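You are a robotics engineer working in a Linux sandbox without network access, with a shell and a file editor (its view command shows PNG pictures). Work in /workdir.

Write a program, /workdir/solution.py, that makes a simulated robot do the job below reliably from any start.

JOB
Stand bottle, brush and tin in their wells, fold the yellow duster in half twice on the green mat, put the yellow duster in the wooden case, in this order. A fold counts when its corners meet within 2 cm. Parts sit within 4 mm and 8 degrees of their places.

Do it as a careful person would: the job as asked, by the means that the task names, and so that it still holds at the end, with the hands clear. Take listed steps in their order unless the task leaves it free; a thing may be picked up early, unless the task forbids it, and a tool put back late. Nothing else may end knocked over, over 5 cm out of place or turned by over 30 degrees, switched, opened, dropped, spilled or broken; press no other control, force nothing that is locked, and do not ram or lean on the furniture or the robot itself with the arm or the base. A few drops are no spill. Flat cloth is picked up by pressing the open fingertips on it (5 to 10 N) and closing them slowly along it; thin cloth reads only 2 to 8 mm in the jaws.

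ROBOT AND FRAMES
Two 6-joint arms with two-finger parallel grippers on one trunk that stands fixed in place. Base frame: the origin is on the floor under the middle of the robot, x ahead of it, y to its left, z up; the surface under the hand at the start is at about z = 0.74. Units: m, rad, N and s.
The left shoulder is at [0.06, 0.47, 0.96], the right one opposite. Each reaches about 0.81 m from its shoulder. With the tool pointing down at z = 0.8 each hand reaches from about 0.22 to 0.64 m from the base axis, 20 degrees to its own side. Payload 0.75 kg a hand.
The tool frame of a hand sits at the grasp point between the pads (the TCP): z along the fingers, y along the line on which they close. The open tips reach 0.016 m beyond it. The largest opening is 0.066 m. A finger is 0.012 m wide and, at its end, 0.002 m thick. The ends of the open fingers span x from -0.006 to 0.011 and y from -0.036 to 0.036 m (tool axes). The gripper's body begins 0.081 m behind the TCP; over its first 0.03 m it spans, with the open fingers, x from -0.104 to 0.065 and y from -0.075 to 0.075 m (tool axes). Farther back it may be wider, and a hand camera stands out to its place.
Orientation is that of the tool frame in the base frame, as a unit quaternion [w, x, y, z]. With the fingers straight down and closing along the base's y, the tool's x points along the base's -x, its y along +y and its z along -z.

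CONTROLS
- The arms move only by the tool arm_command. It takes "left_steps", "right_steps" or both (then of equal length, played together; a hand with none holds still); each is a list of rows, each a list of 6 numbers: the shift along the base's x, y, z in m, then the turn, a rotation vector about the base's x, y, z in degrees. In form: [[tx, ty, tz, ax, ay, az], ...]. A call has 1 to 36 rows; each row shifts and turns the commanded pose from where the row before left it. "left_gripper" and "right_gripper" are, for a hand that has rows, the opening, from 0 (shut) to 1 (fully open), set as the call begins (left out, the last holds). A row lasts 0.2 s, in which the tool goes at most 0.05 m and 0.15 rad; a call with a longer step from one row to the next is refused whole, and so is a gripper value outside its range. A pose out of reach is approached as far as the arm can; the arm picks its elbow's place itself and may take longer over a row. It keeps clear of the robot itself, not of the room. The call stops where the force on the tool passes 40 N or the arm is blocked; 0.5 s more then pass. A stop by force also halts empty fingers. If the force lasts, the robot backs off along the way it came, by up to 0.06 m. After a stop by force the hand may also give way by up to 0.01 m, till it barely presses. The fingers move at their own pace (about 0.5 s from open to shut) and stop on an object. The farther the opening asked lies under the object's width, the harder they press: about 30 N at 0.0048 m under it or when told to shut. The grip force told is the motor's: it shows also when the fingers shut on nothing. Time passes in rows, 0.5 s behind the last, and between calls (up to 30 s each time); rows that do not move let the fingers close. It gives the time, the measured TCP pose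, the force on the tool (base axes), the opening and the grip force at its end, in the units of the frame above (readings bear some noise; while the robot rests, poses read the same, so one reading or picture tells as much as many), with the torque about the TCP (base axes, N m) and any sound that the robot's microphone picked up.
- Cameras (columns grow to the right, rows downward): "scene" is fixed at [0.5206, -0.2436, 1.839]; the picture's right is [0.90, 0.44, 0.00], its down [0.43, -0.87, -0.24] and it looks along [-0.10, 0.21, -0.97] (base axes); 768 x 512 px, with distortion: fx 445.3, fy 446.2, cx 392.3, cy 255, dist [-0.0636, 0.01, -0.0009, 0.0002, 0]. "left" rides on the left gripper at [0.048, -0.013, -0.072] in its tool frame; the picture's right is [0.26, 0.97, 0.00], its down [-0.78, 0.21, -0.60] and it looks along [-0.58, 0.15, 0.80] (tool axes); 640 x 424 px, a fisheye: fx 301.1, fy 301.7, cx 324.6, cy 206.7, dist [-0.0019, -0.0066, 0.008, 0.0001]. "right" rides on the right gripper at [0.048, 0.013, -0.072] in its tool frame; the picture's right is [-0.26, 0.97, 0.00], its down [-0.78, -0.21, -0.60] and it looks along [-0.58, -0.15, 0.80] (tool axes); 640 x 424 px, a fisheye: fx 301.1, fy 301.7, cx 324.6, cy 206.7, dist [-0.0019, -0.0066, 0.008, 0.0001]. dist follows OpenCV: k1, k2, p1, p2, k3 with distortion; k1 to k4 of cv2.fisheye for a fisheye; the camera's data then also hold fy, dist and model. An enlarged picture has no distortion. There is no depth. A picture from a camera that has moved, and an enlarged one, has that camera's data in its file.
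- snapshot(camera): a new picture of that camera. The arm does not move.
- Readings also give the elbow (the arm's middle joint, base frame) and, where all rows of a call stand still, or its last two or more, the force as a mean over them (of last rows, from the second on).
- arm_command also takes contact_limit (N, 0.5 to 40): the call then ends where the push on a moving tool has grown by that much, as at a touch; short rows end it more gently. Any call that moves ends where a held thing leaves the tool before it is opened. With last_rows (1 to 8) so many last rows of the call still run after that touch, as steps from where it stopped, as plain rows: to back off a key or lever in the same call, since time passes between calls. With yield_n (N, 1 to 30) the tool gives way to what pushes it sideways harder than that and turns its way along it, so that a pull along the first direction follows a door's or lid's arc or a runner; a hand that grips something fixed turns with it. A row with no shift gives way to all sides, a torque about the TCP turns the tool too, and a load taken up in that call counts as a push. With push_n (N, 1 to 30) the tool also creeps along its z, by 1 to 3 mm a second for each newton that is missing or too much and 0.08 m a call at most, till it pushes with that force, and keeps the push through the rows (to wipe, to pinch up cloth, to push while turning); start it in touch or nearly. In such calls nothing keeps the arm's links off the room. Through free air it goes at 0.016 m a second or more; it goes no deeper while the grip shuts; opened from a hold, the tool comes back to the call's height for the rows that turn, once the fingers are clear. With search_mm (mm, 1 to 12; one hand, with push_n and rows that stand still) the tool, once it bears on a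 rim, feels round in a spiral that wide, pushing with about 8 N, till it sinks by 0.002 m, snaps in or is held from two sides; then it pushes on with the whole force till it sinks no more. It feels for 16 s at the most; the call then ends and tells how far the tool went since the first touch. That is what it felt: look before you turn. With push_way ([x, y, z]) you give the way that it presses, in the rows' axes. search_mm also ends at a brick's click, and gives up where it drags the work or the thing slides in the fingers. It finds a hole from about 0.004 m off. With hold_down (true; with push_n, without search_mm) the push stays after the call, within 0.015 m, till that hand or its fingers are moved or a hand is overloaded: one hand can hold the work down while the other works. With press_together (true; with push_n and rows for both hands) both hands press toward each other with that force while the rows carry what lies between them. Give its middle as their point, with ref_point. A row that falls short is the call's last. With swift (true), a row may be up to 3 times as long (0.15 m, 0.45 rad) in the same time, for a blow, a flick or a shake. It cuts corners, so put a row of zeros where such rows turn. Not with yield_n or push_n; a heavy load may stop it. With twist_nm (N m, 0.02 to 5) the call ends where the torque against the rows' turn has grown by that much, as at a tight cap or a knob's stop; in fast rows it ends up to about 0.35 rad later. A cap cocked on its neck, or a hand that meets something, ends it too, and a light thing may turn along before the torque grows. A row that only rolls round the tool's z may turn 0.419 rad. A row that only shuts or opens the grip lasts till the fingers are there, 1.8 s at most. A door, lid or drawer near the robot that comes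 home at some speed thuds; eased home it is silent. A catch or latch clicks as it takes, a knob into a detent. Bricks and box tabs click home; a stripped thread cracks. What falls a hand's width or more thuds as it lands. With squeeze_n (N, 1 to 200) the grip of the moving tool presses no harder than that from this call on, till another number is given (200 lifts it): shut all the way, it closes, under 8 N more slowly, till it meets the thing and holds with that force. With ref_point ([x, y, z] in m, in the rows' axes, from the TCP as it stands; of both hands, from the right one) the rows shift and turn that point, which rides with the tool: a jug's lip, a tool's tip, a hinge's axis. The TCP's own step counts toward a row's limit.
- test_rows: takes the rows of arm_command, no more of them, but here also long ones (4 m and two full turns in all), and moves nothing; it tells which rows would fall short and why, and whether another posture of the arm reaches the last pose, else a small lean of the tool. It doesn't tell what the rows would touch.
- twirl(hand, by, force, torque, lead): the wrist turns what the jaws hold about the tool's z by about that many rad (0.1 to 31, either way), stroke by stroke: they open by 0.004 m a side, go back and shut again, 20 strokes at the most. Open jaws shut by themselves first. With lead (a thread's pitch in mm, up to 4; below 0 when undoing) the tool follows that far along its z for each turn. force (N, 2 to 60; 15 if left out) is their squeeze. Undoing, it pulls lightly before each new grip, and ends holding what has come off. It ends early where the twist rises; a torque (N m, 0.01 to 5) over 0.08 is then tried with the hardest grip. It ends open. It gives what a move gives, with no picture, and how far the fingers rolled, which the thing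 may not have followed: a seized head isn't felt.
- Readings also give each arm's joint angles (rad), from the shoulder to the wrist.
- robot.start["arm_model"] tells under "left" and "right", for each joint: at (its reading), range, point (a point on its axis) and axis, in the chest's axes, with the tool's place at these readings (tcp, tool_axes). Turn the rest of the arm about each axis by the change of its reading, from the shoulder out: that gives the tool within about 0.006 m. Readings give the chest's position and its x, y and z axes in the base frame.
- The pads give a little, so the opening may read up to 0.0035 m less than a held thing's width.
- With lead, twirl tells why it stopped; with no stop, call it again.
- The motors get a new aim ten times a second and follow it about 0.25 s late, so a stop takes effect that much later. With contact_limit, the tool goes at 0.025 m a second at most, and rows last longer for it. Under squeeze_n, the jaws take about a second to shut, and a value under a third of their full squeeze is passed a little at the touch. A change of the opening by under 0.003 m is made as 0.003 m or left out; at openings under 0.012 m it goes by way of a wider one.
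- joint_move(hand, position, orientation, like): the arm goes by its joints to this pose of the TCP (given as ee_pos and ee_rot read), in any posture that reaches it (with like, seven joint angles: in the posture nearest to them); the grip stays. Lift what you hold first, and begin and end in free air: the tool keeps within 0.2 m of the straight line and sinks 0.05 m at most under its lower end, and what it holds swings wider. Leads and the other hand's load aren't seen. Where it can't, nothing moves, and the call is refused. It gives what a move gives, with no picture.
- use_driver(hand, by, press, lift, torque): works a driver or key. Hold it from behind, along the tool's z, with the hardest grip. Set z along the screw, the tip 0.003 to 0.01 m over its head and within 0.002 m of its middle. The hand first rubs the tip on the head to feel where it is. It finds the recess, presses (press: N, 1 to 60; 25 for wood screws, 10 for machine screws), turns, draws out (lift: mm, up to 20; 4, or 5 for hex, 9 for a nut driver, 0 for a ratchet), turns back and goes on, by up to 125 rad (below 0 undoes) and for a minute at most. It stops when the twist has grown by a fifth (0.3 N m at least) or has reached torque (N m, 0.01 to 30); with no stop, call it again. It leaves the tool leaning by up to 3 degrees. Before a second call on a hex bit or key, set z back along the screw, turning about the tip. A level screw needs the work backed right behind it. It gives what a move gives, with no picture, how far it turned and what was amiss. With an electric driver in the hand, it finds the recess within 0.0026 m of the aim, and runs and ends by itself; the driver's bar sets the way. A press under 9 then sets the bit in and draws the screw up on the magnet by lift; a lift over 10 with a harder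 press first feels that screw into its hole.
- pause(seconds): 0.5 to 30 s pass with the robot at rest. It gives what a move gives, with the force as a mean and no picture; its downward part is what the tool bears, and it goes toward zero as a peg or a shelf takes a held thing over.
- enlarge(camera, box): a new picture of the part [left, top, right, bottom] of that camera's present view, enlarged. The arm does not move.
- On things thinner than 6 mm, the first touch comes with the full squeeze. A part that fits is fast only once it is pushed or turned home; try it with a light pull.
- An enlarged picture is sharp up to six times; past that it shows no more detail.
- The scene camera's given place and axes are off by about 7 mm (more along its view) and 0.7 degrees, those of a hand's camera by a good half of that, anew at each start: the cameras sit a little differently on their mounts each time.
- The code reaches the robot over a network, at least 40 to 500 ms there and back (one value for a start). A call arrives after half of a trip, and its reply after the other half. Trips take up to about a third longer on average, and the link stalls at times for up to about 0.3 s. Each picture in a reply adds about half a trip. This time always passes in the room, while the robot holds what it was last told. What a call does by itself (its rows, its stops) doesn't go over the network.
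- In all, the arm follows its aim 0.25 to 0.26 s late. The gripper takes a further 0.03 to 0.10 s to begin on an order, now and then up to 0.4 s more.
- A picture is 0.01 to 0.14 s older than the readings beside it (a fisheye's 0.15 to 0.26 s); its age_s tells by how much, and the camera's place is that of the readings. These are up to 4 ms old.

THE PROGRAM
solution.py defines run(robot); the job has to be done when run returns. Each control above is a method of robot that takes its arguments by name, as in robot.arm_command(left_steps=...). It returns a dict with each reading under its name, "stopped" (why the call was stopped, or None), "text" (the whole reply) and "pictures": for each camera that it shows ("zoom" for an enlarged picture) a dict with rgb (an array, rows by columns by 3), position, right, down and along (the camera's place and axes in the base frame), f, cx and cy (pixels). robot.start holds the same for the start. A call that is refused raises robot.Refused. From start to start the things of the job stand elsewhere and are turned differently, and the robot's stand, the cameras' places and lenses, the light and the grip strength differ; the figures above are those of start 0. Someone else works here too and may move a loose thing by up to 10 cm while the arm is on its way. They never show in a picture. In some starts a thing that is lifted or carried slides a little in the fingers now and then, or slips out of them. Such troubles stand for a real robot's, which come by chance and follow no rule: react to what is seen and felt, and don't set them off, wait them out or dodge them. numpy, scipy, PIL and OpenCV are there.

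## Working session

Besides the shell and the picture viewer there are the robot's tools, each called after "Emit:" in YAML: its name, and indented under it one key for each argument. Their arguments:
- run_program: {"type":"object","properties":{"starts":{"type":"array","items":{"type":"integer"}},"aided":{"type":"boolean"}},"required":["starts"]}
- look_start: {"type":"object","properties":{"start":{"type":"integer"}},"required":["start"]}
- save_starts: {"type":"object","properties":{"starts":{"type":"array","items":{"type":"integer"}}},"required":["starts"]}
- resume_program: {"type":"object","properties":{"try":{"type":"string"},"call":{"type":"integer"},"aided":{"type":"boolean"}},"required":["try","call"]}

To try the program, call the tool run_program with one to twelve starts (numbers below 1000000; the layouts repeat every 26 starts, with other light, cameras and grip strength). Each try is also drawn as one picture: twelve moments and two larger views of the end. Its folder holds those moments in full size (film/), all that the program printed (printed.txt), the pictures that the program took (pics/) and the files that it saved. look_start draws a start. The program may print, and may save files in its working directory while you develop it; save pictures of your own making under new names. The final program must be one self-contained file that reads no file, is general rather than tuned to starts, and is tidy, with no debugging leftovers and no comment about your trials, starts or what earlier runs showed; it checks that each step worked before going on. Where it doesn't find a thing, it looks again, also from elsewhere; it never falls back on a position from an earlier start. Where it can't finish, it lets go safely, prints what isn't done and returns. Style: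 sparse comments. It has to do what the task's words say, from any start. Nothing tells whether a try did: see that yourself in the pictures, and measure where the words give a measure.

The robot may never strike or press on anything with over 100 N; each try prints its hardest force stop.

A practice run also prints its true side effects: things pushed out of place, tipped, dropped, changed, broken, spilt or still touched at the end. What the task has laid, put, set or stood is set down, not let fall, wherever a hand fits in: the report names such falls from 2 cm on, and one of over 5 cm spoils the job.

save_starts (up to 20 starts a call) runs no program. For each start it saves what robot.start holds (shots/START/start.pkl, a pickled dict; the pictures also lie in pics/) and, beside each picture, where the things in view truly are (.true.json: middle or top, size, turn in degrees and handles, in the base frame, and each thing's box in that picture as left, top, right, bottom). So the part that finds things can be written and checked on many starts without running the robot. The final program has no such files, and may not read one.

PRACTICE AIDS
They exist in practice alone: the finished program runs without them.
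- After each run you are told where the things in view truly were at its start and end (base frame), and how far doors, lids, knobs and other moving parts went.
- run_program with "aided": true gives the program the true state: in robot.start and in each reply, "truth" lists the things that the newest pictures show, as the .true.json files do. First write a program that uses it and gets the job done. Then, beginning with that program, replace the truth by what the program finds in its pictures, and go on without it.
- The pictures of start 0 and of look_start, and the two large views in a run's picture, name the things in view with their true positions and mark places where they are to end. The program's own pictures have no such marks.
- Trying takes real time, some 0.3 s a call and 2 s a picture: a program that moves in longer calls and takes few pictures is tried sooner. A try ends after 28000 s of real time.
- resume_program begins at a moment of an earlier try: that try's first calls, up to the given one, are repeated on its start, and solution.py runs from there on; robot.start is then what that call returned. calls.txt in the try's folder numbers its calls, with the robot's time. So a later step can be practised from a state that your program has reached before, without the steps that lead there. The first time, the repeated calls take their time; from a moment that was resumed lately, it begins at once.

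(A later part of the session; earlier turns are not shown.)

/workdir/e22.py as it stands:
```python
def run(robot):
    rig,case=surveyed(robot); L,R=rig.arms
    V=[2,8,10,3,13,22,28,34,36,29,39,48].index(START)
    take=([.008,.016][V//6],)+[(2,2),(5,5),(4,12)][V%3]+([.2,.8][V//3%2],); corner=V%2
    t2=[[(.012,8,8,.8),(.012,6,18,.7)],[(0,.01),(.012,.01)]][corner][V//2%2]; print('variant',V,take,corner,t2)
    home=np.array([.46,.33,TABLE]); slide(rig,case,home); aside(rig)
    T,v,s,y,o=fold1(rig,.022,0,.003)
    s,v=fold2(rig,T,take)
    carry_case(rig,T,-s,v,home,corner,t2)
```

```bash
cd /workdir && ls && wc -l src/*.py cl*.py dev.py e22.py && cat src/a_geom.py src/b_arm.py
```

```text
__pycache__
base.py
cache
cache.sh
cl.py
cl2.py
cl3.py
cl4.py
cl5.py
cl6.py
cl7.py
crop.py
dev.py
e1.py
e10.py
e11.py
e12.py
e13.py
e14.py
e15.py
e16.py
e17.py
e18.py
e19.py
e2.py
e20.py
e21.py
e22.py
e3.py
e4.py
e5.py
e6.py
e7.py
e8.py
e9.py
kin.py
lg.py
lib0.py
mk.sh
mont.py
pics
runs
shots
solution.py
src
start0
t1.py
t10.py
t11.py
t12.py
t13.py
t14.py
t15.py
t16.py
t17.py
t18.py
t19.py
t2.py
t20.py
t21.py
t22.py
t23.py
t24.py
t25.py
t26.py
t3.py
t4.py
t5.py
t6.py
t7.py
t8.py
t9.py
v
zm.sh
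  174 src/a_geom.py
  172 src/b_arm.py
  215 src/c_fit.py
  155 src/d_survey.py
   60 cl.py
  145 cl2.py
   49 cl3.py
   53 cl4.py
   77 cl5.py
   68 cl6.py
  101 cl7.py
   36 dev.py
    9 e22.py
 1314 total
import cv2
import numpy as np
from scipy.optimize import least_squares
from scipy.spatial.transform import Rotation

TABLE = 0.74
UP = np.array([0.0, 0.0, 1.0])
SHOULDER = {"left": np.array([0.06, 0.47, 0.96]), "right": np.array([0.06, -0.47, 0.96])}
UPPER_ARM, ELBOW_KINK = np.hypot(0.3, 0.06), np.arctan2(0.06, 0.3)
FOREARM, HAND = 0.3, 0.1997


class Trouble(Exception):
    """A step that could not be done."""


# ---------------------------------------------------------------- geometry

def unit(v):
    return v / (np.linalg.norm(v, axis=-1, keepdims=True) + 1e-12)


def norm(v):
    return np.linalg.norm(v, axis=-1)


def rot(v):
    return cv2.Rodrigues(np.asarray(v, float))[0]


def rotvec(R):
    return Rotation.from_matrix(R).as_rotvec()


def rot_y(a):
    c, s = np.cos(a), np.sin(a)
    return np.array([[c, 0, s], [0, 1, 0], [-s, 0, c]])


def rot_z(a):
    c, s = np.cos(a), np.sin(a)
    return np.array([[c, -s, 0], [s, c, 0], [0, 0, 1]])


def wrap(a, period=2 * np.pi):
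    return (a + period / 2) % period - period / 2


def heading(v):
    return np.arctan2(v[1], v[0])


def flat(a):
    return np.array([np.cos(a), np.sin(a), 0.0])


def at_height(p, z):
    return np.array([p[0], p[1], z])


class Pose:
    def __init__(self, p=(0, 0, 0), R=np.eye(3)):
        self.p, self.R = np.array(p, float), np.array(R, float)

    def __matmul__(self, other):
        if isinstance(other, Pose):
            return Pose(self.p + self.R @ other.p, self.R @ other.R)
        return np.asarray(other, float) @ self.R.T + self.p

    def __add__(self, shift):
        return Pose(self.p + shift, self.R)

    def __sub__(self, shift):
        return Pose(self.p - shift, self.R)

    def inv(self):
        return Pose(-self.R.T @ self.p, self.R.T)

    def nudged(self, x):
        return Pose(self.p + x[:3], rot(x[3:6]) @ self.R)

    def gap(self, other):
        return np.r_[other.p - self.p, rotvec(other.R @ self.R.T)]

    def toward(self, other, t):
        return self.nudged(self.gap(other) * t)

    @property
    def yaw(self):
        return heading(self.R[:, 0])

    @property
    def lean(self):
        return np.arccos(np.clip(self.R[2, 2], -1, 1))


def tool_axes(yaw, tilt=0.0):
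    """Fingers closing level and across the heading yaw, leaning toward it by tilt."""
    return rot_z(yaw) @ rot_y(-tilt) @ np.diag([-1.0, 1.0, -1.0])


def forward(side, q):
    R = rot_z(q[0])
    p = SHOULDER[side] + R @ rot_y(q[1]) @ [0.06, 0, 0.3]
    R = R @ rot_y(q[1] + q[2])
    p = p + R[:, 2] * FOREARM
    R = R @ rot_z(q[3]) @ rot_y(q[4]) @ rot_z(q[5])
    return Pose(p + R[:, 2] * HAND, R)


def inverse(side, pose):
    """Joint angles for a pose; out of reach, those of the stretched arm."""
    w = pose.p - pose.R[:, 2] * HAND - SHOULDER[side]
    waist, r = heading(w), np.hypot(w[0], w[1])
    bend = np.arccos(np.clip((w @ w - UPPER_ARM ** 2 - FOREARM ** 2) / (2 * UPPER_ARM * FOREARM), -1, 1))
    lift = np.arctan2(r, w[2]) - np.arctan2(FOREARM * np.sin(bend), UPPER_ARM + FOREARM * np.cos(bend))
    M = (rot_z(waist) @ rot_y(lift + bend)).T @ pose.R
    return np.array([waist, lift - ELBOW_KINK, bend + ELBOW_KINK, np.arctan2(M[1, 2], M[0, 2]),
                     np.arccos(np.clip(M[2, 2], -1, 1)), np.arctan2(M[2, 1], -M[2, 0])])


class Picture:
    def __init__(self, data):
        self.rgb = np.asarray(data["rgb"])
        u, _, v = np.linalg.svd(np.array([data["right"], data["down"], data["along"]], float).T)
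        self.told = self.pose = Pose(data["position"], u @ v)
        self.focal = np.array([data["f"], data.get("fy", data["f"])], float)
        self.middle = np.array([data["cx"], data["cy"]], float)
        self.model = data.get("model")
        self.dist = np.array(data.get("dist", np.zeros(5)), float)
        self.size = np.array(self.rgb.shape[1::-1])

    def project(self, points, pose=None):
        pose = pose or self.pose
        c = (np.asarray(points, float) - pose.p) @ pose.R
        xy, z = c[..., :2], c[..., 2:]
        if self.model == "fisheye":
            r = norm(xy)[..., None] + 1e-12
            t = np.arctan2(r, z)
            xy = xy / r * t * (1 + np.polyval(np.r_[self.dist[3::-1], 0], t * t))
        else:
            xy = xy / np.maximum(z, 1e-3)
            if self.dist.any():
                k1, k2, p1, p2, k3 = self.dist
                r2 = (xy ** 2).sum(-1, keepdims=True)
                skew = 2 * xy * (xy @ [p2, p1])[..., None] + r2 * [p2, p1]
                xy = xy * (1 + np.polyval([k3, k2, k1, 0], np.minimum(r2, 1.5))) + skew
        return xy * self.focal + self.middle

    def rays(self, pixels):
        pixels = np.asarray(pixels, float)
        q = ((pixels - self.middle) / self.focal).reshape(-1, 1, 2)
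        if self.model == "fisheye":
            q = cv2.fisheye.undistortPoints(q, np.eye(3), self.dist[:4])
        elif self.dist.any():
            q = cv2.undistortPoints(q, np.eye(3), self.dist)
        d = np.c_[q.reshape(-1, 2), np.ones(len(q))] @ self.pose.R.T
        return unit(d).reshape(pixels.shape[:-1] + (3,))

    def on_plane(self, pixels, z):
        d = self.rays(pixels)
        return self.pose.p + d * (z - self.pose.p[2]) / np.minimum(d[..., 2:], -1e-3)

    def holds(self, pixels, margin=0):
        inside = ((pixels >= margin) & (pixels <= self.size - 1 - margin)).all(-1)
        if self.model == "fisheye":
            inside &= norm(pixels - self.middle) < 315 - margin
        return inside

    def box(self, points, margin=0):
        uv = self.project(points)
        low = np.clip(uv.min(0) - margin, 0, self.size - 24)
        high = np.clip(uv.max(0) + margin, low + 24, self.size)
        return [int(v) for v in np.r_[low, high]]


# ---------------------------------------------------------------- arms

JOINT_PLAY = np.array([0.5, 0.5, 1.0, 2.0, 2.0, 3.0]) / 1e3
FULL_OPEN = 0.066


def friction_leads(q):
    """How far the command has to lead joints that turn back, and joints that turn ahead."""
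    wrist = UPPER_ARM * np.sin(q[1] + ELBOW_KINK) + FOREARM * np.sin(q[1] + q[2])
    hand = HAND * (np.sin(q[1] + q[2]) * np.cos(q[4]) + np.cos(q[1] + q[2]) * np.sin(q[4]) * np.cos(q[3]))
    return np.array([[-2.0, -3 - 74 * wrist - 23 * hand, -14.0, -3.0, -3.5, -3.5],
                     [1.5, 9 - 26 * wrist - 25 * hand, -1.0, 3.0, 3.5, 3.0]]) / 1e3


def slack(q):
    """How far a posture is from the stretched arm, the straight wrist and the joints' ends (rad)."""
    return min(q[2] - 0.5, 2.9 - q[2], q[4] - 0.3, 2.1 - q[4], 2.9 - abs(q[3]), 2.9 - abs(q[5]), 1.15 - q[1])


class Arm:
    """One arm. Poses and joint angles are the true ones: the readings corrected by the surveyed offsets."""

    def __init__(self, rig, side):
        self.rig, self.side = rig, side
        self.sign = 1 if side == "left" else -1
        self.offsets, self.mount_error = np.zeros(6), np.zeros(6)
        self.mount = self.read.inv() @ Picture(rig.state["pictures"][side]).told
        self.way, self.learned = np.zeros(6), np.zeros((2, 6))
        self.command, self.q = self.read, self.joints

    def reading(self, name):
        return self.rig.state[f"{self.side}_{name}"]

    @property
    def read(self):
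        w, x, y, z = self.reading("ee_rot")
        return Pose(self.reading("ee_pos"), Rotation.from_quat([x, y, z, w]).as_matrix())

    @property
    def joints(self):
        return inverse(self.side, self.read) + self.offsets

    @property
    def pose(self):
        return forward(self.side, self.joints)

    @property
    def aim(self):
        return forward(self.side, self.q)

    @property
    def width(self):
        return self.reading("grip_width")

    @property
    def camera(self):
        return self.mount.nudged(self.mount_error)

    def rebase(self, learn=True):
        """Take up the path from where the arm has got to; a free arm also shows its friction."""
        self.q = self.joints
        lead = inverse(self.side, self.command) + self.offsets - self.q
        back, ahead = friction_leads(self.q) + self.learned
        way = 2 * (lead - back) / np.maximum(ahead - back, 1e-3) - 1
        if learn:
            way = np.where(np.abs(self.way) == 1, self.way * 2, way)
            self.learned += [(way < -1) * (lead - back), (way > 1) * (lead - ahead)]
            overlap = np.maximum(np.diff(friction_leads(self.q) + self.learned, axis=0)[0] * -1 + 1e-3, 0)
            self.learned += [-overlap * (way > 1), overlap * (way < -1)]
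        self.way = np.clip(way, -1, 1)

    def resync(self):
        self.command = self.read
        self.learned[:] = 0
        self.rebase(learn=False)

    def commands(self, path):
        out = []
        for q in path:
            self.way = np.clip(self.way + (q - self.q) / JOINT_PLAY, -1, 1)
            self.q = q
            back, ahead = friction_leads(q) + self.learned
            out.append(forward(self.side, q - self.offsets + back + (ahead - back) * (self.way + 1) / 2))
        return out

    def line(self, poses, step=0.04):
        """Joint path along straight lines through the poses."""
        path, last = [], self.aim
        for pose in poses:
            gap = last.gap(pose)
            n = int(max(norm(gap[:3]) / step, norm(gap[3:]) / min(0.12, 6 * step))) + 1
            path += [inverse(self.side, last.nudged(gap * (i + 1) / n)) for i in range(n)]
            last = pose
        return path

    def swing(self, pose, step=0.04):
        """Joint path straight through joint space."""
        goal = inverse(self.side, pose)
        fine = [forward(self.side, q) for q in np.linspace(self.q, goal, 9)]
        gaps = np.array([a.gap(b) for a, b in zip(fine, fine[1:])])
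        n = int(8 * max(norm(gaps[:, :3]).max() / step, norm(gaps[:, 3:]).max() / min(0.13, 4 * step))) + 1
        return list(np.linspace(self.q, goal, n + 1)[1:])

    def follow(self, poses, step=0.04, free=True, **options):
        if free:
            self.rebase()
        return self.rig.play({self: self.line(poses, step)}, **options)

    def settle(self, pose, within=0.001, tries=4):
        for _ in range(tries):
            gap = self.pose.gap(pose)
            if norm(gap[:3]) < within and norm(gap[3:]) < 0.012:
                break
            self.follow([pose], 0.01)

    def grip(self, width, rows=1, **options):
        return self.rig.play({self: [self.q] * rows}, grips={self: width}, **options)

    def look(self, points=None):
        """A picture from this hand, enlarged on the points if there are any."""
        pic = Picture(self.rig.robot.snapshot(camera=self.side)["pictures"][self.side])
        pic.q = inverse(self.side, pic.told @ self.mount.inv())
        pic.tool = forward(self.side, pic.q + self.offsets)
        pic.pose = pic.tool @ self.camera
        return pic


class Rig:
    def __init__(self, robot):
        self.robot, self.state = robot, robot.start
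        self.left, self.right = self.arms = Arm(self, "left"), Arm(self, "right")
        self.overview = Picture(robot.start["pictures"]["scene"])

    def play(self, paths, grips=None, rest=0, **options):
        """Run joint paths side by side; returns why they were stopped, or None."""
        n = max(len(path) for path in paths.values()) + rest
        poses = {arm: arm.commands(path + path[-1:] * (n - len(path))) for arm, path in paths.items()}
        rows = {arm: [] for arm in paths}
        for i in range(n):
            gaps = {arm: arm.command.gap(poses[arm][i]) for arm in paths}
            parts = int(max(max(norm(g[:3]) / 0.049, norm(g[3:]) / 0.147) for g in gaps.values())) + 1
            for arm, g in gaps.items():
                rows[arm] += [[round(float(v) / parts, 7) for v in np.r_[g[:3], np.degrees(g[3:])]]] * parts
                arm.command = poses[arm][i]
        options.update({arm.side + "_gripper": float(np.clip(w / FULL_OPEN, 0, 1)) for arm, w in (grips or {}).items()})
        for i in range(0, len(next(iter(rows.values()))), 36):
            self.state = self.robot.arm_command(**{a.side + "_steps": r[i:i + 36] for a, r in rows.items()}, **options)
            if self.state["stopped"]:
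                for arm in paths:
                    arm.resync()
                return self.state["stopped"]
        return None

    def travel(self, goals, step=0.04, **options):
        for arm in goals:
            arm.rebase()
        return self.play({arm: arm.swing(pose, step) for arm, pose in goals.items()}, **options)

    def park(self, *arms, **options):
        return self.travel({a: Pose([0.24, a.sign * 0.66, 1.0], tool_axes(a.sign * 0.3)) for a in arms or self.arms},
                           **options)

    def look(self, points=None):
        """A picture from the scene camera, enlarged on the points if there are any."""
        if points is None:
            pic = Picture(self.robot.snapshot(camera="scene")["pictures"]["scene"])
        else:
            pic = Picture(self.robot.enlarge(camera="scene", box=self.overview.box(points, 3))["pictures"]["zoom"])
        pic.pose = self.overview.pose
        return pic
```

```bash
cd /workdir && cat src/c_fit.py src/d_survey.py dev.py base.py mk.sh
```

```text
# ---------------------------------------------------------------- fitting shapes to pictures

def tones(rgb):
    """Log red/green, log green/blue and log brightness."""
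    v = np.log(np.asarray(rgb, np.float32) + 6)
    return np.stack([v[..., 0] - v[..., 1], v[..., 1] - v[..., 2], v.mean(-1)], -1)


def sample(image, pixels):
    uv = np.asarray(pixels, np.float32)
    grid = uv.reshape(len(uv), -1, 2)
    out = cv2.remap(image, grid[..., 0], grid[..., 1], cv2.INTER_LINEAR, borderMode=cv2.BORDER_REPLICATE)
    return out.reshape(uv.shape[:-1] + image.shape[2:])


class Edges:
    """Points on a shape's edges, with their direction, a way into the shape and the tone step to expect."""

    def __init__(self):
        self.parts = []

    def add(self, points, along, inward, step, keep=True):
        rows = np.hstack([np.broadcast_to(v, points.shape) for v in (points, along, inward, step)])
        self.parts.append(rows[np.broadcast_to(keep, len(rows))])

    def table(self):
        return np.vstack(self.parts).reshape(-1, 4, 3).transpose(1, 0, 2)


class Fit:
    def __init__(self, pose, info, share, count, error):
        self.pose, self.info, self.share, self.count, self.error = pose, info, share, count, error


def seen_edges(pic, shape, pose, hidden):
    points, along, inward, step = shape(pose.inv() @ pic.pose.p).table()
    uv = pic.project(pose @ points)
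    t = unit(pic.project(pose @ (points + 1e-4 * along)) - uv)
    n = t[:, ::-1] * [-1, 1]
    n *= np.sign(((pic.project(pose @ (points + 1e-4 * inward)) - uv) * n).sum(1))[:, None]
    keep = pic.holds(uv, 4) & ((pose @ points - pic.pose.p) @ pic.pose.R[:, 2] > 0.01)
    if hidden is not None:
        keep &= sample(hidden, uv) == 0
    return points[keep], uv[keep], n[keep], step[keep]


def pixel_slopes(pic, pose, points, uv, spread):
    return np.stack([pic.project(pose.nudged(s * 1e-3) @ points) - uv for s in spread.T], -1) * 1e3


def search_shape(pic, shape, pose, spread, hidden):
    """Cross-entropy search, coarse to fine, for the pose whose edges show the expected contrast."""
    rng = np.random.default_rng(0)
    k = spread.shape[1]
    mean, cov = np.zeros(k), np.eye(k)
    for _ in range(7):
        at = pose.nudged(spread @ mean)
        points, uv, n, step = seen_edges(pic, shape, at, hidden)
        if len(points) < 12:
            break
        few = slice(None, None, len(points) // 160 + 1)
        points, uv, n, step = points[few], uv[few], n[few], step[few]
        slopes = pixel_slopes(pic, at, points, uv, spread)
        tries = rng.multivariate_normal(np.zeros(k), cov, 900)
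        moves = np.einsum("ijk,mk->mij", slopes, tries)
        scale = np.clip(0.5 * np.sqrt(((moves * n).sum(-1) ** 2).mean()), 1.5, 12)
        image = tones(cv2.GaussianBlur(pic.rgb, (0, 0), scale / 2))
        contrast = sample(image, uv + moves + scale * n) - sample(image, uv + moves - scale * n)
        score = np.clip((contrast * step).sum(-1), -0.3, 1).mean(1) - 0.002 * ((tries + mean) ** 2).sum(1)
        best = tries[np.argsort(-score)[:40]]
        mean, cov = mean + best.mean(0), 0.8 * np.cov(best.T).reshape(k, k) + 0.12 * cov
    return mean


def match_edges(image, uv, n, step, reach):
    """Offset along each normal of the nearest edge with the expected tone step; NaN where there is none."""
    s = np.arange(-reach - 2, reach + 2.25, 0.5)
    line = uv[:, None] + s[:, None] * n[:, None]
    side = n[:, None, ::-1] * [-1, 1]
    rgb = sum(sample(image, line + d * side) for d in (-1.5, -0.5, 0.5, 1.5)) / 4
    tone = (tones(rgb) * step[:, None]).sum(-1)
    contrast = tone[:, 8:] - tone[:, :-8]
    slope = norm(rgb[:, 6:-2] - rgb[:, 2:-6])
    s = s[4:-4]
    peak = (slope[:, 1:-1] >= slope[:, :-2]) & (slope[:, 1:-1] > slope[:, 2:]) & (contrast[:, 1:-1] > 0.35)
    worth = np.minimum(contrast, 1.5) * np.sqrt(slope) * np.exp(-0.7 * (s / reach) ** 2)
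    i, rows = np.where(peak, worth[:, 1:-1], -1).argmax(1) + 1, np.arange(len(uv))
    a, b, c = slope[rows, i - 1], slope[rows, i], slope[rows, i + 1]
    return np.where(peak.any(1), s[i] + 0.25 * (c - a) / np.maximum(2 * b - a - c, 1e-6), np.nan)


def fit_shape(pic, shape, pose, spread, hidden=None, search=True):
    """Fit a shape to a picture. The columns of spread are the likely shifts and turns of its pose."""
    spread = np.diag(spread) if np.ndim(spread) == 1 else spread
    spread = spread[:, norm(spread.T) > 0]
    u = search_shape(pic, shape, pose, spread, hidden) if search else np.zeros(spread.shape[1])
    image = cv2.GaussianBlur(pic.rgb.astype(np.float32), (0, 0), 0.7)
    for reach in (6, 4, 3, 2.5):
        at = pose.nudged(spread @ u)
        points, uv, n, step = seen_edges(pic, shape, at, hidden)
        offset = match_edges(image, uv, n, step, reach) if len(points) else np.zeros(0)
        found = np.isfinite(offset)
        if found.sum() < 8:
            return Fit(pose, np.zeros((6, 6)), 0.0, 0, np.inf)
        full = np.einsum("ijk,ij->ik", pixel_slopes(pic, at, points, uv, np.eye(6) * 0.01), n)[found] * 100
        slopes, offset, du = full @ spread, offset[found], np.zeros(len(u))
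        for width in np.array([1, 0.6, 0.4, 0.3]) * reach:
            weight = 0.25 / (1 + ((offset - slopes @ du) / width) ** 2) ** 2
            normal = slopes.T @ (slopes * weight[:, None]) + np.eye(len(u))
            du = np.linalg.solve(normal, slopes.T @ (weight * offset) - u)
        u = u + du
    left = np.abs(offset - slopes @ du)
    good = left < 1.5
    return Fit(pose.nudged(spread @ u), full.T @ (full * weight[:, None]), good.sum() / len(points),
               int(good.sum()), np.sqrt(np.mean(np.minimum(left, 1.5) ** 2)))


def sway(pic, pose, shift, turn):
    """The spread of a shape's seeming pose that comes from an uncertain camera."""
    spread = np.diag([shift] * 3 + [turn] * 3)
    spread[:3, 3:] = turn * np.cross(np.eye(3), pose.p - pic.pose.p).T
    return spread


# ---------------------------------------------------------------- shapes of the case and the parts

CASE_HALF, CASE_HIGH, WALL, FLOOR = np.array([0.13, 0.105]), 0.028, 0.006, 0.005
INSERT_X, INSERT_TOP = 0.0672, 0.019
WELL_X = 0.097
WELL_Y = {"bottle": 0.0735, "brush": 0.0019, "tin": -0.0716}
PLAY = 0.0013
BOTTLE_R, TIN_R = 0.016, 0.02
BRUSH_HALF = np.array([0.04, 0.015])

WOOD_ON_MAT = np.array([3.0, 0, 0])
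FOAM_ON_WOOD = np.array([-3.0, -2.5, -0.4])
LIGHTER = np.array([0, 0, 4.0])


def ring(radius, z, n=40):
    a = np.arange(n) * 2 * np.pi / n
    out = np.c_[np.cos(a), np.sin(a), 0 * a]
    return out * radius + UP * z, np.cross(UP, out), out


def rectangle(half, z, gap=0.004, trim=0.003):
    rows = []
    for k in range(4):
        out, along = flat(k * np.pi / 2), flat((k + 1) * np.pi / 2)
        length = half[1 - k % 2] - trim
        for s in np.linspace(-length, length, int(2 * length / gap) + 1):
            rows.append([out * half[k % 2] + along * s + UP * z, along, out])
    return np.array(rows).transpose(1, 0, 2)


def grazing(eye, points, along, out, radius):
    """The outline of a rounded edge whose axis runs through the points."""
    n = unit(np.cross(along, points - eye))
    n *= np.sign((n * out).sum(1))[:, None]
    return points + radius * n, n


RIM = rectangle(CASE_HALF - WALL / 2, CASE_HIGH - WALL / 2, 0.006, 0.008)
FOOT = rectangle(CASE_HALF - WALL / 2, WALL / 2, 0.006, 0.008)
INSERT_HALF = np.array([(CASE_HALF[0] - WALL - INSERT_X) / 2, CASE_HALF[1] - WALL])
INSERT = rectangle(INSERT_HALF, INSERT_TOP, 0.003)
WELL_RIMS = {"bottle": ring(BOTTLE_R + PLAY, INSERT_TOP), "tin": ring(TIN_R + PLAY, INSERT_TOP, 48),
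             "brush": rectangle(BRUSH_HALF[::-1] + PLAY, INSERT_TOP, 0.003)}


def facing(eye, points, out):
    return (unit(eye - points) * out).sum(1)


def case_shape(eye, filled=()):
    edges = Edges()
    points, along, out = RIM
    outline, n = grazing(eye, points, along, out, WALL / 2)
    edges.add(outline, along, -n, WOOD_ON_MAT, facing(eye, outline, out) < -0.02)
    points, along, out = FOOT
    edges.add(grazing(eye, points, along, -UP, WALL / 2)[0], along, UP, WOOD_ON_MAT, facing(eye, points, out) > 0.1)

    def at_level(points, z):
        return points + (eye - points) * ((z - points[:, 2]) / (eye[2] - points[:, 2]))[:, None]

    def over_rim(points):
        return (np.abs(at_level(points, CASE_HIGH - 0.001)[:, :2]) < CASE_HALF - WALL + 1e-4).all(1)

    points, along, out = INSERT
    points = points + [INSERT_X + INSERT_HALF[0], 0, 0]
    front = (out[:, 0] < -0.5) & (facing(eye, points, out) > 0)
    edges.add(points, along, -out, FOAM_ON_WOOD, ~front & over_rim(points))
    edges.add(points, along, -out, LIGHTER, front & (facing(eye, points, out) > 0.2) & over_rim(points))
    points = points - UP * (INSERT_TOP - FLOOR)
    edges.add(points, along, UP, FOAM_ON_WOOD, front & over_rim(points))

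    for name, (points, along, out) in WELL_RIMS.items():
        if name in filled:
            continue
        middle = np.array([WELL_X, WELL_Y[name], 0])

        def within(p):
            if name == "brush":
                return (np.abs(p - middle)[:, :2] < BRUSH_HALF[::-1] + PLAY).all(1)
            return norm((p - middle)[:, :2]) < norm(points[0, :2])

        top = points + middle
        low = top - UP * (INSERT_TOP - FLOOR)
        on_floor = within(at_level(top, FLOOR))
        edges.add(top, along, out, FOAM_ON_WOOD, on_floor & over_rim(top))
        edges.add(top, along, out, LIGHTER, ~on_floor & (np.abs(facing(eye, top, out)) > 0.2) & over_rim(top))
        edges.add(low, along, out, FOAM_ON_WOOD, within(at_level(low, INSERT_TOP)) & over_rim(low))
    return edges


# ---------------------------------------------------------------- finding the case, and surveying the robot on it

def corners_of(middle, half):
    signs = np.array([[a, b, c] for a in (-1, 1) for b in (-1, 1) for c in (-1, 1)])
    return np.asarray(middle, float) + signs * half


class TopView:
    """A picture redrawn on a level plane; rows run along x, columns along y."""

    def __init__(self, pic, low, high, z, cell):
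        self.low, self.z, self.cell = np.array(low[:2], float), z, cell
        x, y = np.meshgrid(np.arange(low[0], high[0], cell), np.arange(low[1], high[1], cell), indexing="ij")
        self.points = np.stack([x, y, 0 * x + z], -1)
        self.pixels = pic.project(self.points)
        self.seen = pic.holds(self.pixels) & ((self.points - pic.pose.p) @ pic.pose.R[:, 2] > 0)
        self.rgb = sample(pic.rgb, self.pixels)

    def point(self, column, row):
        return np.r_[self.low + self.cell * np.array([row, column]), self.z]


def case_guesses(pic):
    view = TopView(pic, [0.1, -0.5], [0.9, 0.6], TABLE + INSERT_TOP, 0.004)
    red, warm, _ = tones(cv2.GaussianBlur(view.rgb, (0, 0), 0.7)).transpose(2, 0, 1)
    green = np.clip((0.1 - red) / 0.12, 0, 1)
    wood = np.clip((red + warm - 0.42) / 0.2, 0, 1) * np.clip((red - 0.15) / 0.1, 0, 1)
    foam = (1 - green) * np.clip((0.62 - red - warm) / 0.15, 0, 1)
    x, y = np.mgrid[-46:47, -46:47] * view.cell
    found = []
    for yaw in np.radians(np.arange(0, 360, 10)):
        u, v = x * np.cos(yaw) + y * np.sin(yaw), y * np.cos(yaw) - x * np.sin(yaw)
        out = np.maximum(np.abs(u) - CASE_HALF[0], np.abs(v) - CASE_HALF[1])
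        holes = (np.abs(u - WELL_X) < 0.019) & (np.abs(v) < 0.092)
        zones = [(green, (out > 0.005) & (out < 0.02)), (wood, (out < -0.008) & (u < INSERT_X - 0.006)),
                 (foam, (out < -WALL) & (u > INSERT_X) & ~holes)]
        score = sum(cv2.filter2D(m * view.seen, -1, (z / z.sum()).astype(np.float32), borderType=0) for m, z in zones)
        _, best, _, at = cv2.minMaxLoc(score)
        found.append((best, Pose(at_height(view.point(*at), TABLE), rot_z(yaw))))
    return [pose for _, pose in sorted(found, key=lambda f: -f[0])[:4]]


def level_spread(shift, turn):
    return np.array([shift, shift, 0, 0, 0, turn])


def finger_shape(eye):
    edges = Edges()
    lines = [([5.9, 28.1, 3], [-11.5, 32.9, -45], 22, [1, 0, 0]), ([14, 30.7, 3], [19.7, 42.7, -25], 22, [-1, 0, 0]),
             ([5.9, 28.1, 3], [14, 28.1, 3], 8, [0, 0, -1])]
    for mirror in ([1e-3, 1e-3, 1e-3], [1e-3, -1e-3, 1e-3]):
        for a, b, n, inward in lines:
            points = np.linspace(a, b, n + 2)[1:-1] * mirror
            edges.add(points, unit(points[1] - points[0]), inward, -0.6 * LIGHTER)
    return edges


def finger_mask(pic, width, grow=0.002):
    """Where the fingers hide the view of their hand's camera."""
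    mask = np.zeros(pic.rgb.shape[:2], np.uint8)
    blade = np.array([[-1.5, 0, 16], [8.5, 0, 16], [8.5, 2, 16], [-17, 0, -58], [-17, 25, -58], [19, 0, -40],
                      [19, 22, -40]]) / 1e3
    root = corners_of([0.009, 0.015, -0.053], [0.026, 0.012, 0.008])
    for mirror in ([1, 1, 1], [1, -1, 1]):
        for part in (blade, root):
            points = (part + [0, width / 2, 0]) * mirror
            points = (points[:, None] + corners_of([0, 0, 0], grow)).reshape(-1, 3)
            hull = cv2.convexHull(np.clip(pic.project(pic.tool @ points), -3e3, 3e3).astype(np.int32))
            cv2.fillConvexPoly(mask, hull, 255)
    return mask


class Survey:
    """Joint offsets, camera mounts and the case's place, adjusted together to all sights of the case."""

    SPREAD = np.r_[([0.015, 0.008, 0.008, 0.04, 0.02, 0.03] + [0.003] * 3 + [0.005] * 3) * 2,
                   [0.005] * 3, [0.008] * 3, 0.05, 0.05, 0.2]

    def __init__(self, rig, case):
        self.rig, self.first, self.case = rig, case, case
        self.sights, self.u = [], np.zeros(len(self.SPREAD))

    def add(self, pic, fit, arm=None, fingers=False):
        axes = np.kron(np.eye(2), pic.pose.R)
        doubt = np.linalg.inv(axes.T @ fit.info @ axes + np.eye(6)) + np.diag([0.0005] * 3 + [0.001] * 3) ** 2
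        weights = np.linalg.cholesky(np.linalg.inv(doubt)).T
        self.sights.append((arm, arm and pic.q, fingers, pic.pose.inv() @ fit.pose, weights))

    def unpack(self, u):
        x = u * self.SPREAD
        return ({arm: x[12 * i:12 * i + 12] for i, arm in enumerate(self.rig.arms)},
                self.rig.overview.told.nudged(x[24:30]), self.first.nudged(np.r_[x[30:32], 0, 0, 0, x[32]]))

    def misfit(self, u):
        errors, overview, case = self.unpack(u)
        out = [u]
        for arm, q, fingers, seen, weights in self.sights:
            camera = arm.mount.nudged(errors[arm][6:]) if arm else overview
            if arm and not fingers:
                camera = forward(arm.side, q + errors[arm][:6]) @ camera
            out.append(weights @ seen.gap(camera.inv() @ (Pose() if fingers else case)))
        return np.concatenate(out)

    def solve(self):
        self.u = least_squares(self.misfit, self.u, loss="soft_l1", f_scale=2.5, max_nfev=12).x
        errors, self.rig.overview.pose, self.case = self.unpack(self.u)
        for arm, x in errors.items():
            arm.q = arm.q + x[:6] - arm.offsets
            arm.offsets, arm.mount_error = x[:6], x[6:]

    def views(self, arm, count=5):
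        """Reachable poses, as unlike as can be, from which the hand sees the case."""
        rng = np.random.default_rng(0)
        options = []
        for _ in range(700):
            axes = tool_axes(rng.uniform(-1.7, 1.7), rng.uniform(-0.15, 0.5)) @ rot_z(rng.uniform(-0.3, 0.3))
            sight = axes @ arm.mount.R @ unit(np.array([0, -0.33, 1]))
            eye = self.case @ [0.02, 0, 0] + rng.uniform(-0.04, 0.04, 3) * [1, 1, 0]
            eye = eye + sight * rng.uniform(0.21, 0.3) / min(sight[2], -0.1)
            pose = Pose(eye - axes @ arm.mount.p, axes)
            q = inverse(arm.side, pose)
            if slack(q) > 0.1 and pose.p[2] > TABLE + 0.14 and pose.p[0] > 0.27 and sight[2] < -0.55:
                options.append(q)
        options, chosen = np.array(options), []
        while len(options) and len(chosen) < count:
            others = np.array(chosen or [options.mean(0)])
            chosen.append(options[norm(options[:, None] - others).min(1).argmax()])
        return [forward(arm.side, q) for q in sorted(chosen, key=lambda q: q[5])]

    def run(self):
        pic = self.rig.look(self.case @ corners_of([0, 0, 0.015], [0.15, 0.12, 0.015]))
        fit = fit_shape(pic, case_shape, self.case, sway(pic, self.case, 0.005, 0.008))
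        if fit.share > 0.4:
            self.add(pic, fit)
        for arm in self.rig.arms[::-1]:
            for pose in self.views(arm):
                self.rig.travel({arm: pose}, rest=1)
                pic = arm.look()
                fit = fit_shape(pic, case_shape, self.case, sway(pic, self.case, 0.008, 0.045), finger_mask(pic, arm.width))
                if fit.share > 0.55 and fit.count > 150:
                    self.add(pic, fit, arm)
                fit = fit_shape(pic, finger_shape, pic.tool, sway(pic, pic.tool, 0.003, 0.004))
                if fit.share > 0.8:
                    self.add(pic, fit, arm, fingers=True)
            self.solve()
            self.rig.park(arm)


def find_case(rig):
    pic = rig.look()
    fits = [fit_shape(pic, case_shape, pose, level_spread(0.008, 0.08)) for pose in case_guesses(pic)]
    best = max(fits, key=lambda fit: fit.share)
    return best.pose if best.share > 0.4 else None
import os, builtins
def print(*a):
    if '/runs/' in os.getcwd():
        with open('log.txt','a') as f: builtins.print(*a,file=f)
    else: builtins.print(*a)
START=int(os.getcwd().split('start')[-1]) if '/runs/' in os.getcwd() else 0
np.set_printoptions(precision=3,suppress=True,linewidth=200)
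import pickle, json
def dump(tag,arm,goal=None):
    r=arm.pose; s=''
    if goal is not None: g=goal.gap(r); s=f'err {np.round(g[:3]*1e3,1)} {np.round(np.degrees(g[3:]),1)}'
    print(tag,arm.side[0],'t',arm.rig.state['t'],r.p.round(4),s,'F',arm.reading('force'),'w',arm.width,arm.rig.state['stopped'] or '')
def thing(r,name,key='centre'):
    return next((t for t in r['truth'] if t['name']==name and key in t),None)
def cube(c,r):
    return np.array(c)+np.array([[a,b,d] for a in(-1,1) for b in(-1,1) for d in(-1,1)])*r
def load(path):
    p=json.load(open(path+'.json')); p['rgb']=cv2.imread(path+'.png')[...,::-1].copy(); return Picture(p)
def save_state(rig,case,name='state.pkl',**more):
    o=rig.overview
    pickle.dump(dict(arms=[(a.offsets,a.mount_error,a.mount.p,a.mount.R) for a in rig.arms],case=(case.p,case.R),view=(o.pose.p,o.pose.R),start=rig.robot.start,**more),open(name,'wb'))
def restore(robot,path):
    d=pickle.load(open(path,'rb')); now=robot.start; robot.start=d['start']; rig=Rig(robot); robot.start=now
    rig.state=robot.pause(seconds=.5)
    for a,(o,m,p,R) in zip(rig.arms,d['arms']):
        a.offsets,a.mount_error,a.mount=o,m,Pose(p,R); a.resync()
    rig.overview.pose=Pose(*d['view'])
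    return rig,Pose(*d['case']),d
def surveyed(robot):
    rig=Rig(robot); rig.park(); f=f'/workdir/cache/{START}.pkl'
    if os.path.exists(f):
        d=pickle.load(open(f,'rb'))
        for a,(o,m,p,R) in zip(rig.arms,d['arms']):
            a.q=a.q+o-a.offsets; a.offsets,a.mount_error=o,m
        rig.overview.pose=Pose(*d['view']); return rig,Pose(*d['case'])
    sv=Survey(rig,find_case(rig)); sv.run(); save_state(rig,sv.case); return rig,sv.case
for _f in sorted(__import__('glob').glob('src/[a-y]_*.py'))+['dev.py']: exec(open('/workdir/'+_f).read())
np.set_printoptions(linewidth=200,suppress=True,precision=4)
def draw(pic,shape,pose,hidden=None,im=None,k=1):
    if im is None: im=cv2.resize(pic.rgb,None,fx=k,fy=k,interpolation=cv2.INTER_CUBIC)
    pts,uv,n,step=seen_edges(pic,shape,pose,hidden)
    if len(uv)==0: return im
    off=match_edges(cv2.GaussianBlur(pic.rgb.astype(np.float32),(0,0),.7),uv,n,step,2.5)
    for p,o in zip(uv,off): cv2.circle(im,tuple(np.round(((p+.5)*k-.5)*8).astype(int)),9,(0,255,255) if abs(o)<1 else (255,0,255),-1,cv2.LINE_AA,3)
    return im
def sheet(ims,cols,w,out='v/a.png'):
    ims=[cv2.resize(i,(w,int(i.shape[0]*w/i.shape[1])),interpolation=cv2.INTER_AREA) for i in ims]; rows=[]
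    for i in range(0,len(ims),cols):
        r=ims[i:i+cols]; h=max(x.shape[0] for x in r); R=np.zeros((h,w*cols,3),np.uint8)
        for j,x in enumerate(r): R[:x.shape[0],j*w:(j+1)*w]=x
        rows.append(R)
    cv2.imwrite(out,np.vstack(rows)[...,::-1])
#!/bin/bash
cd /workdir; cat src/[a-y]_*.py dev.py "$1" > solution.py; python3 -m py_compile solution.py
```

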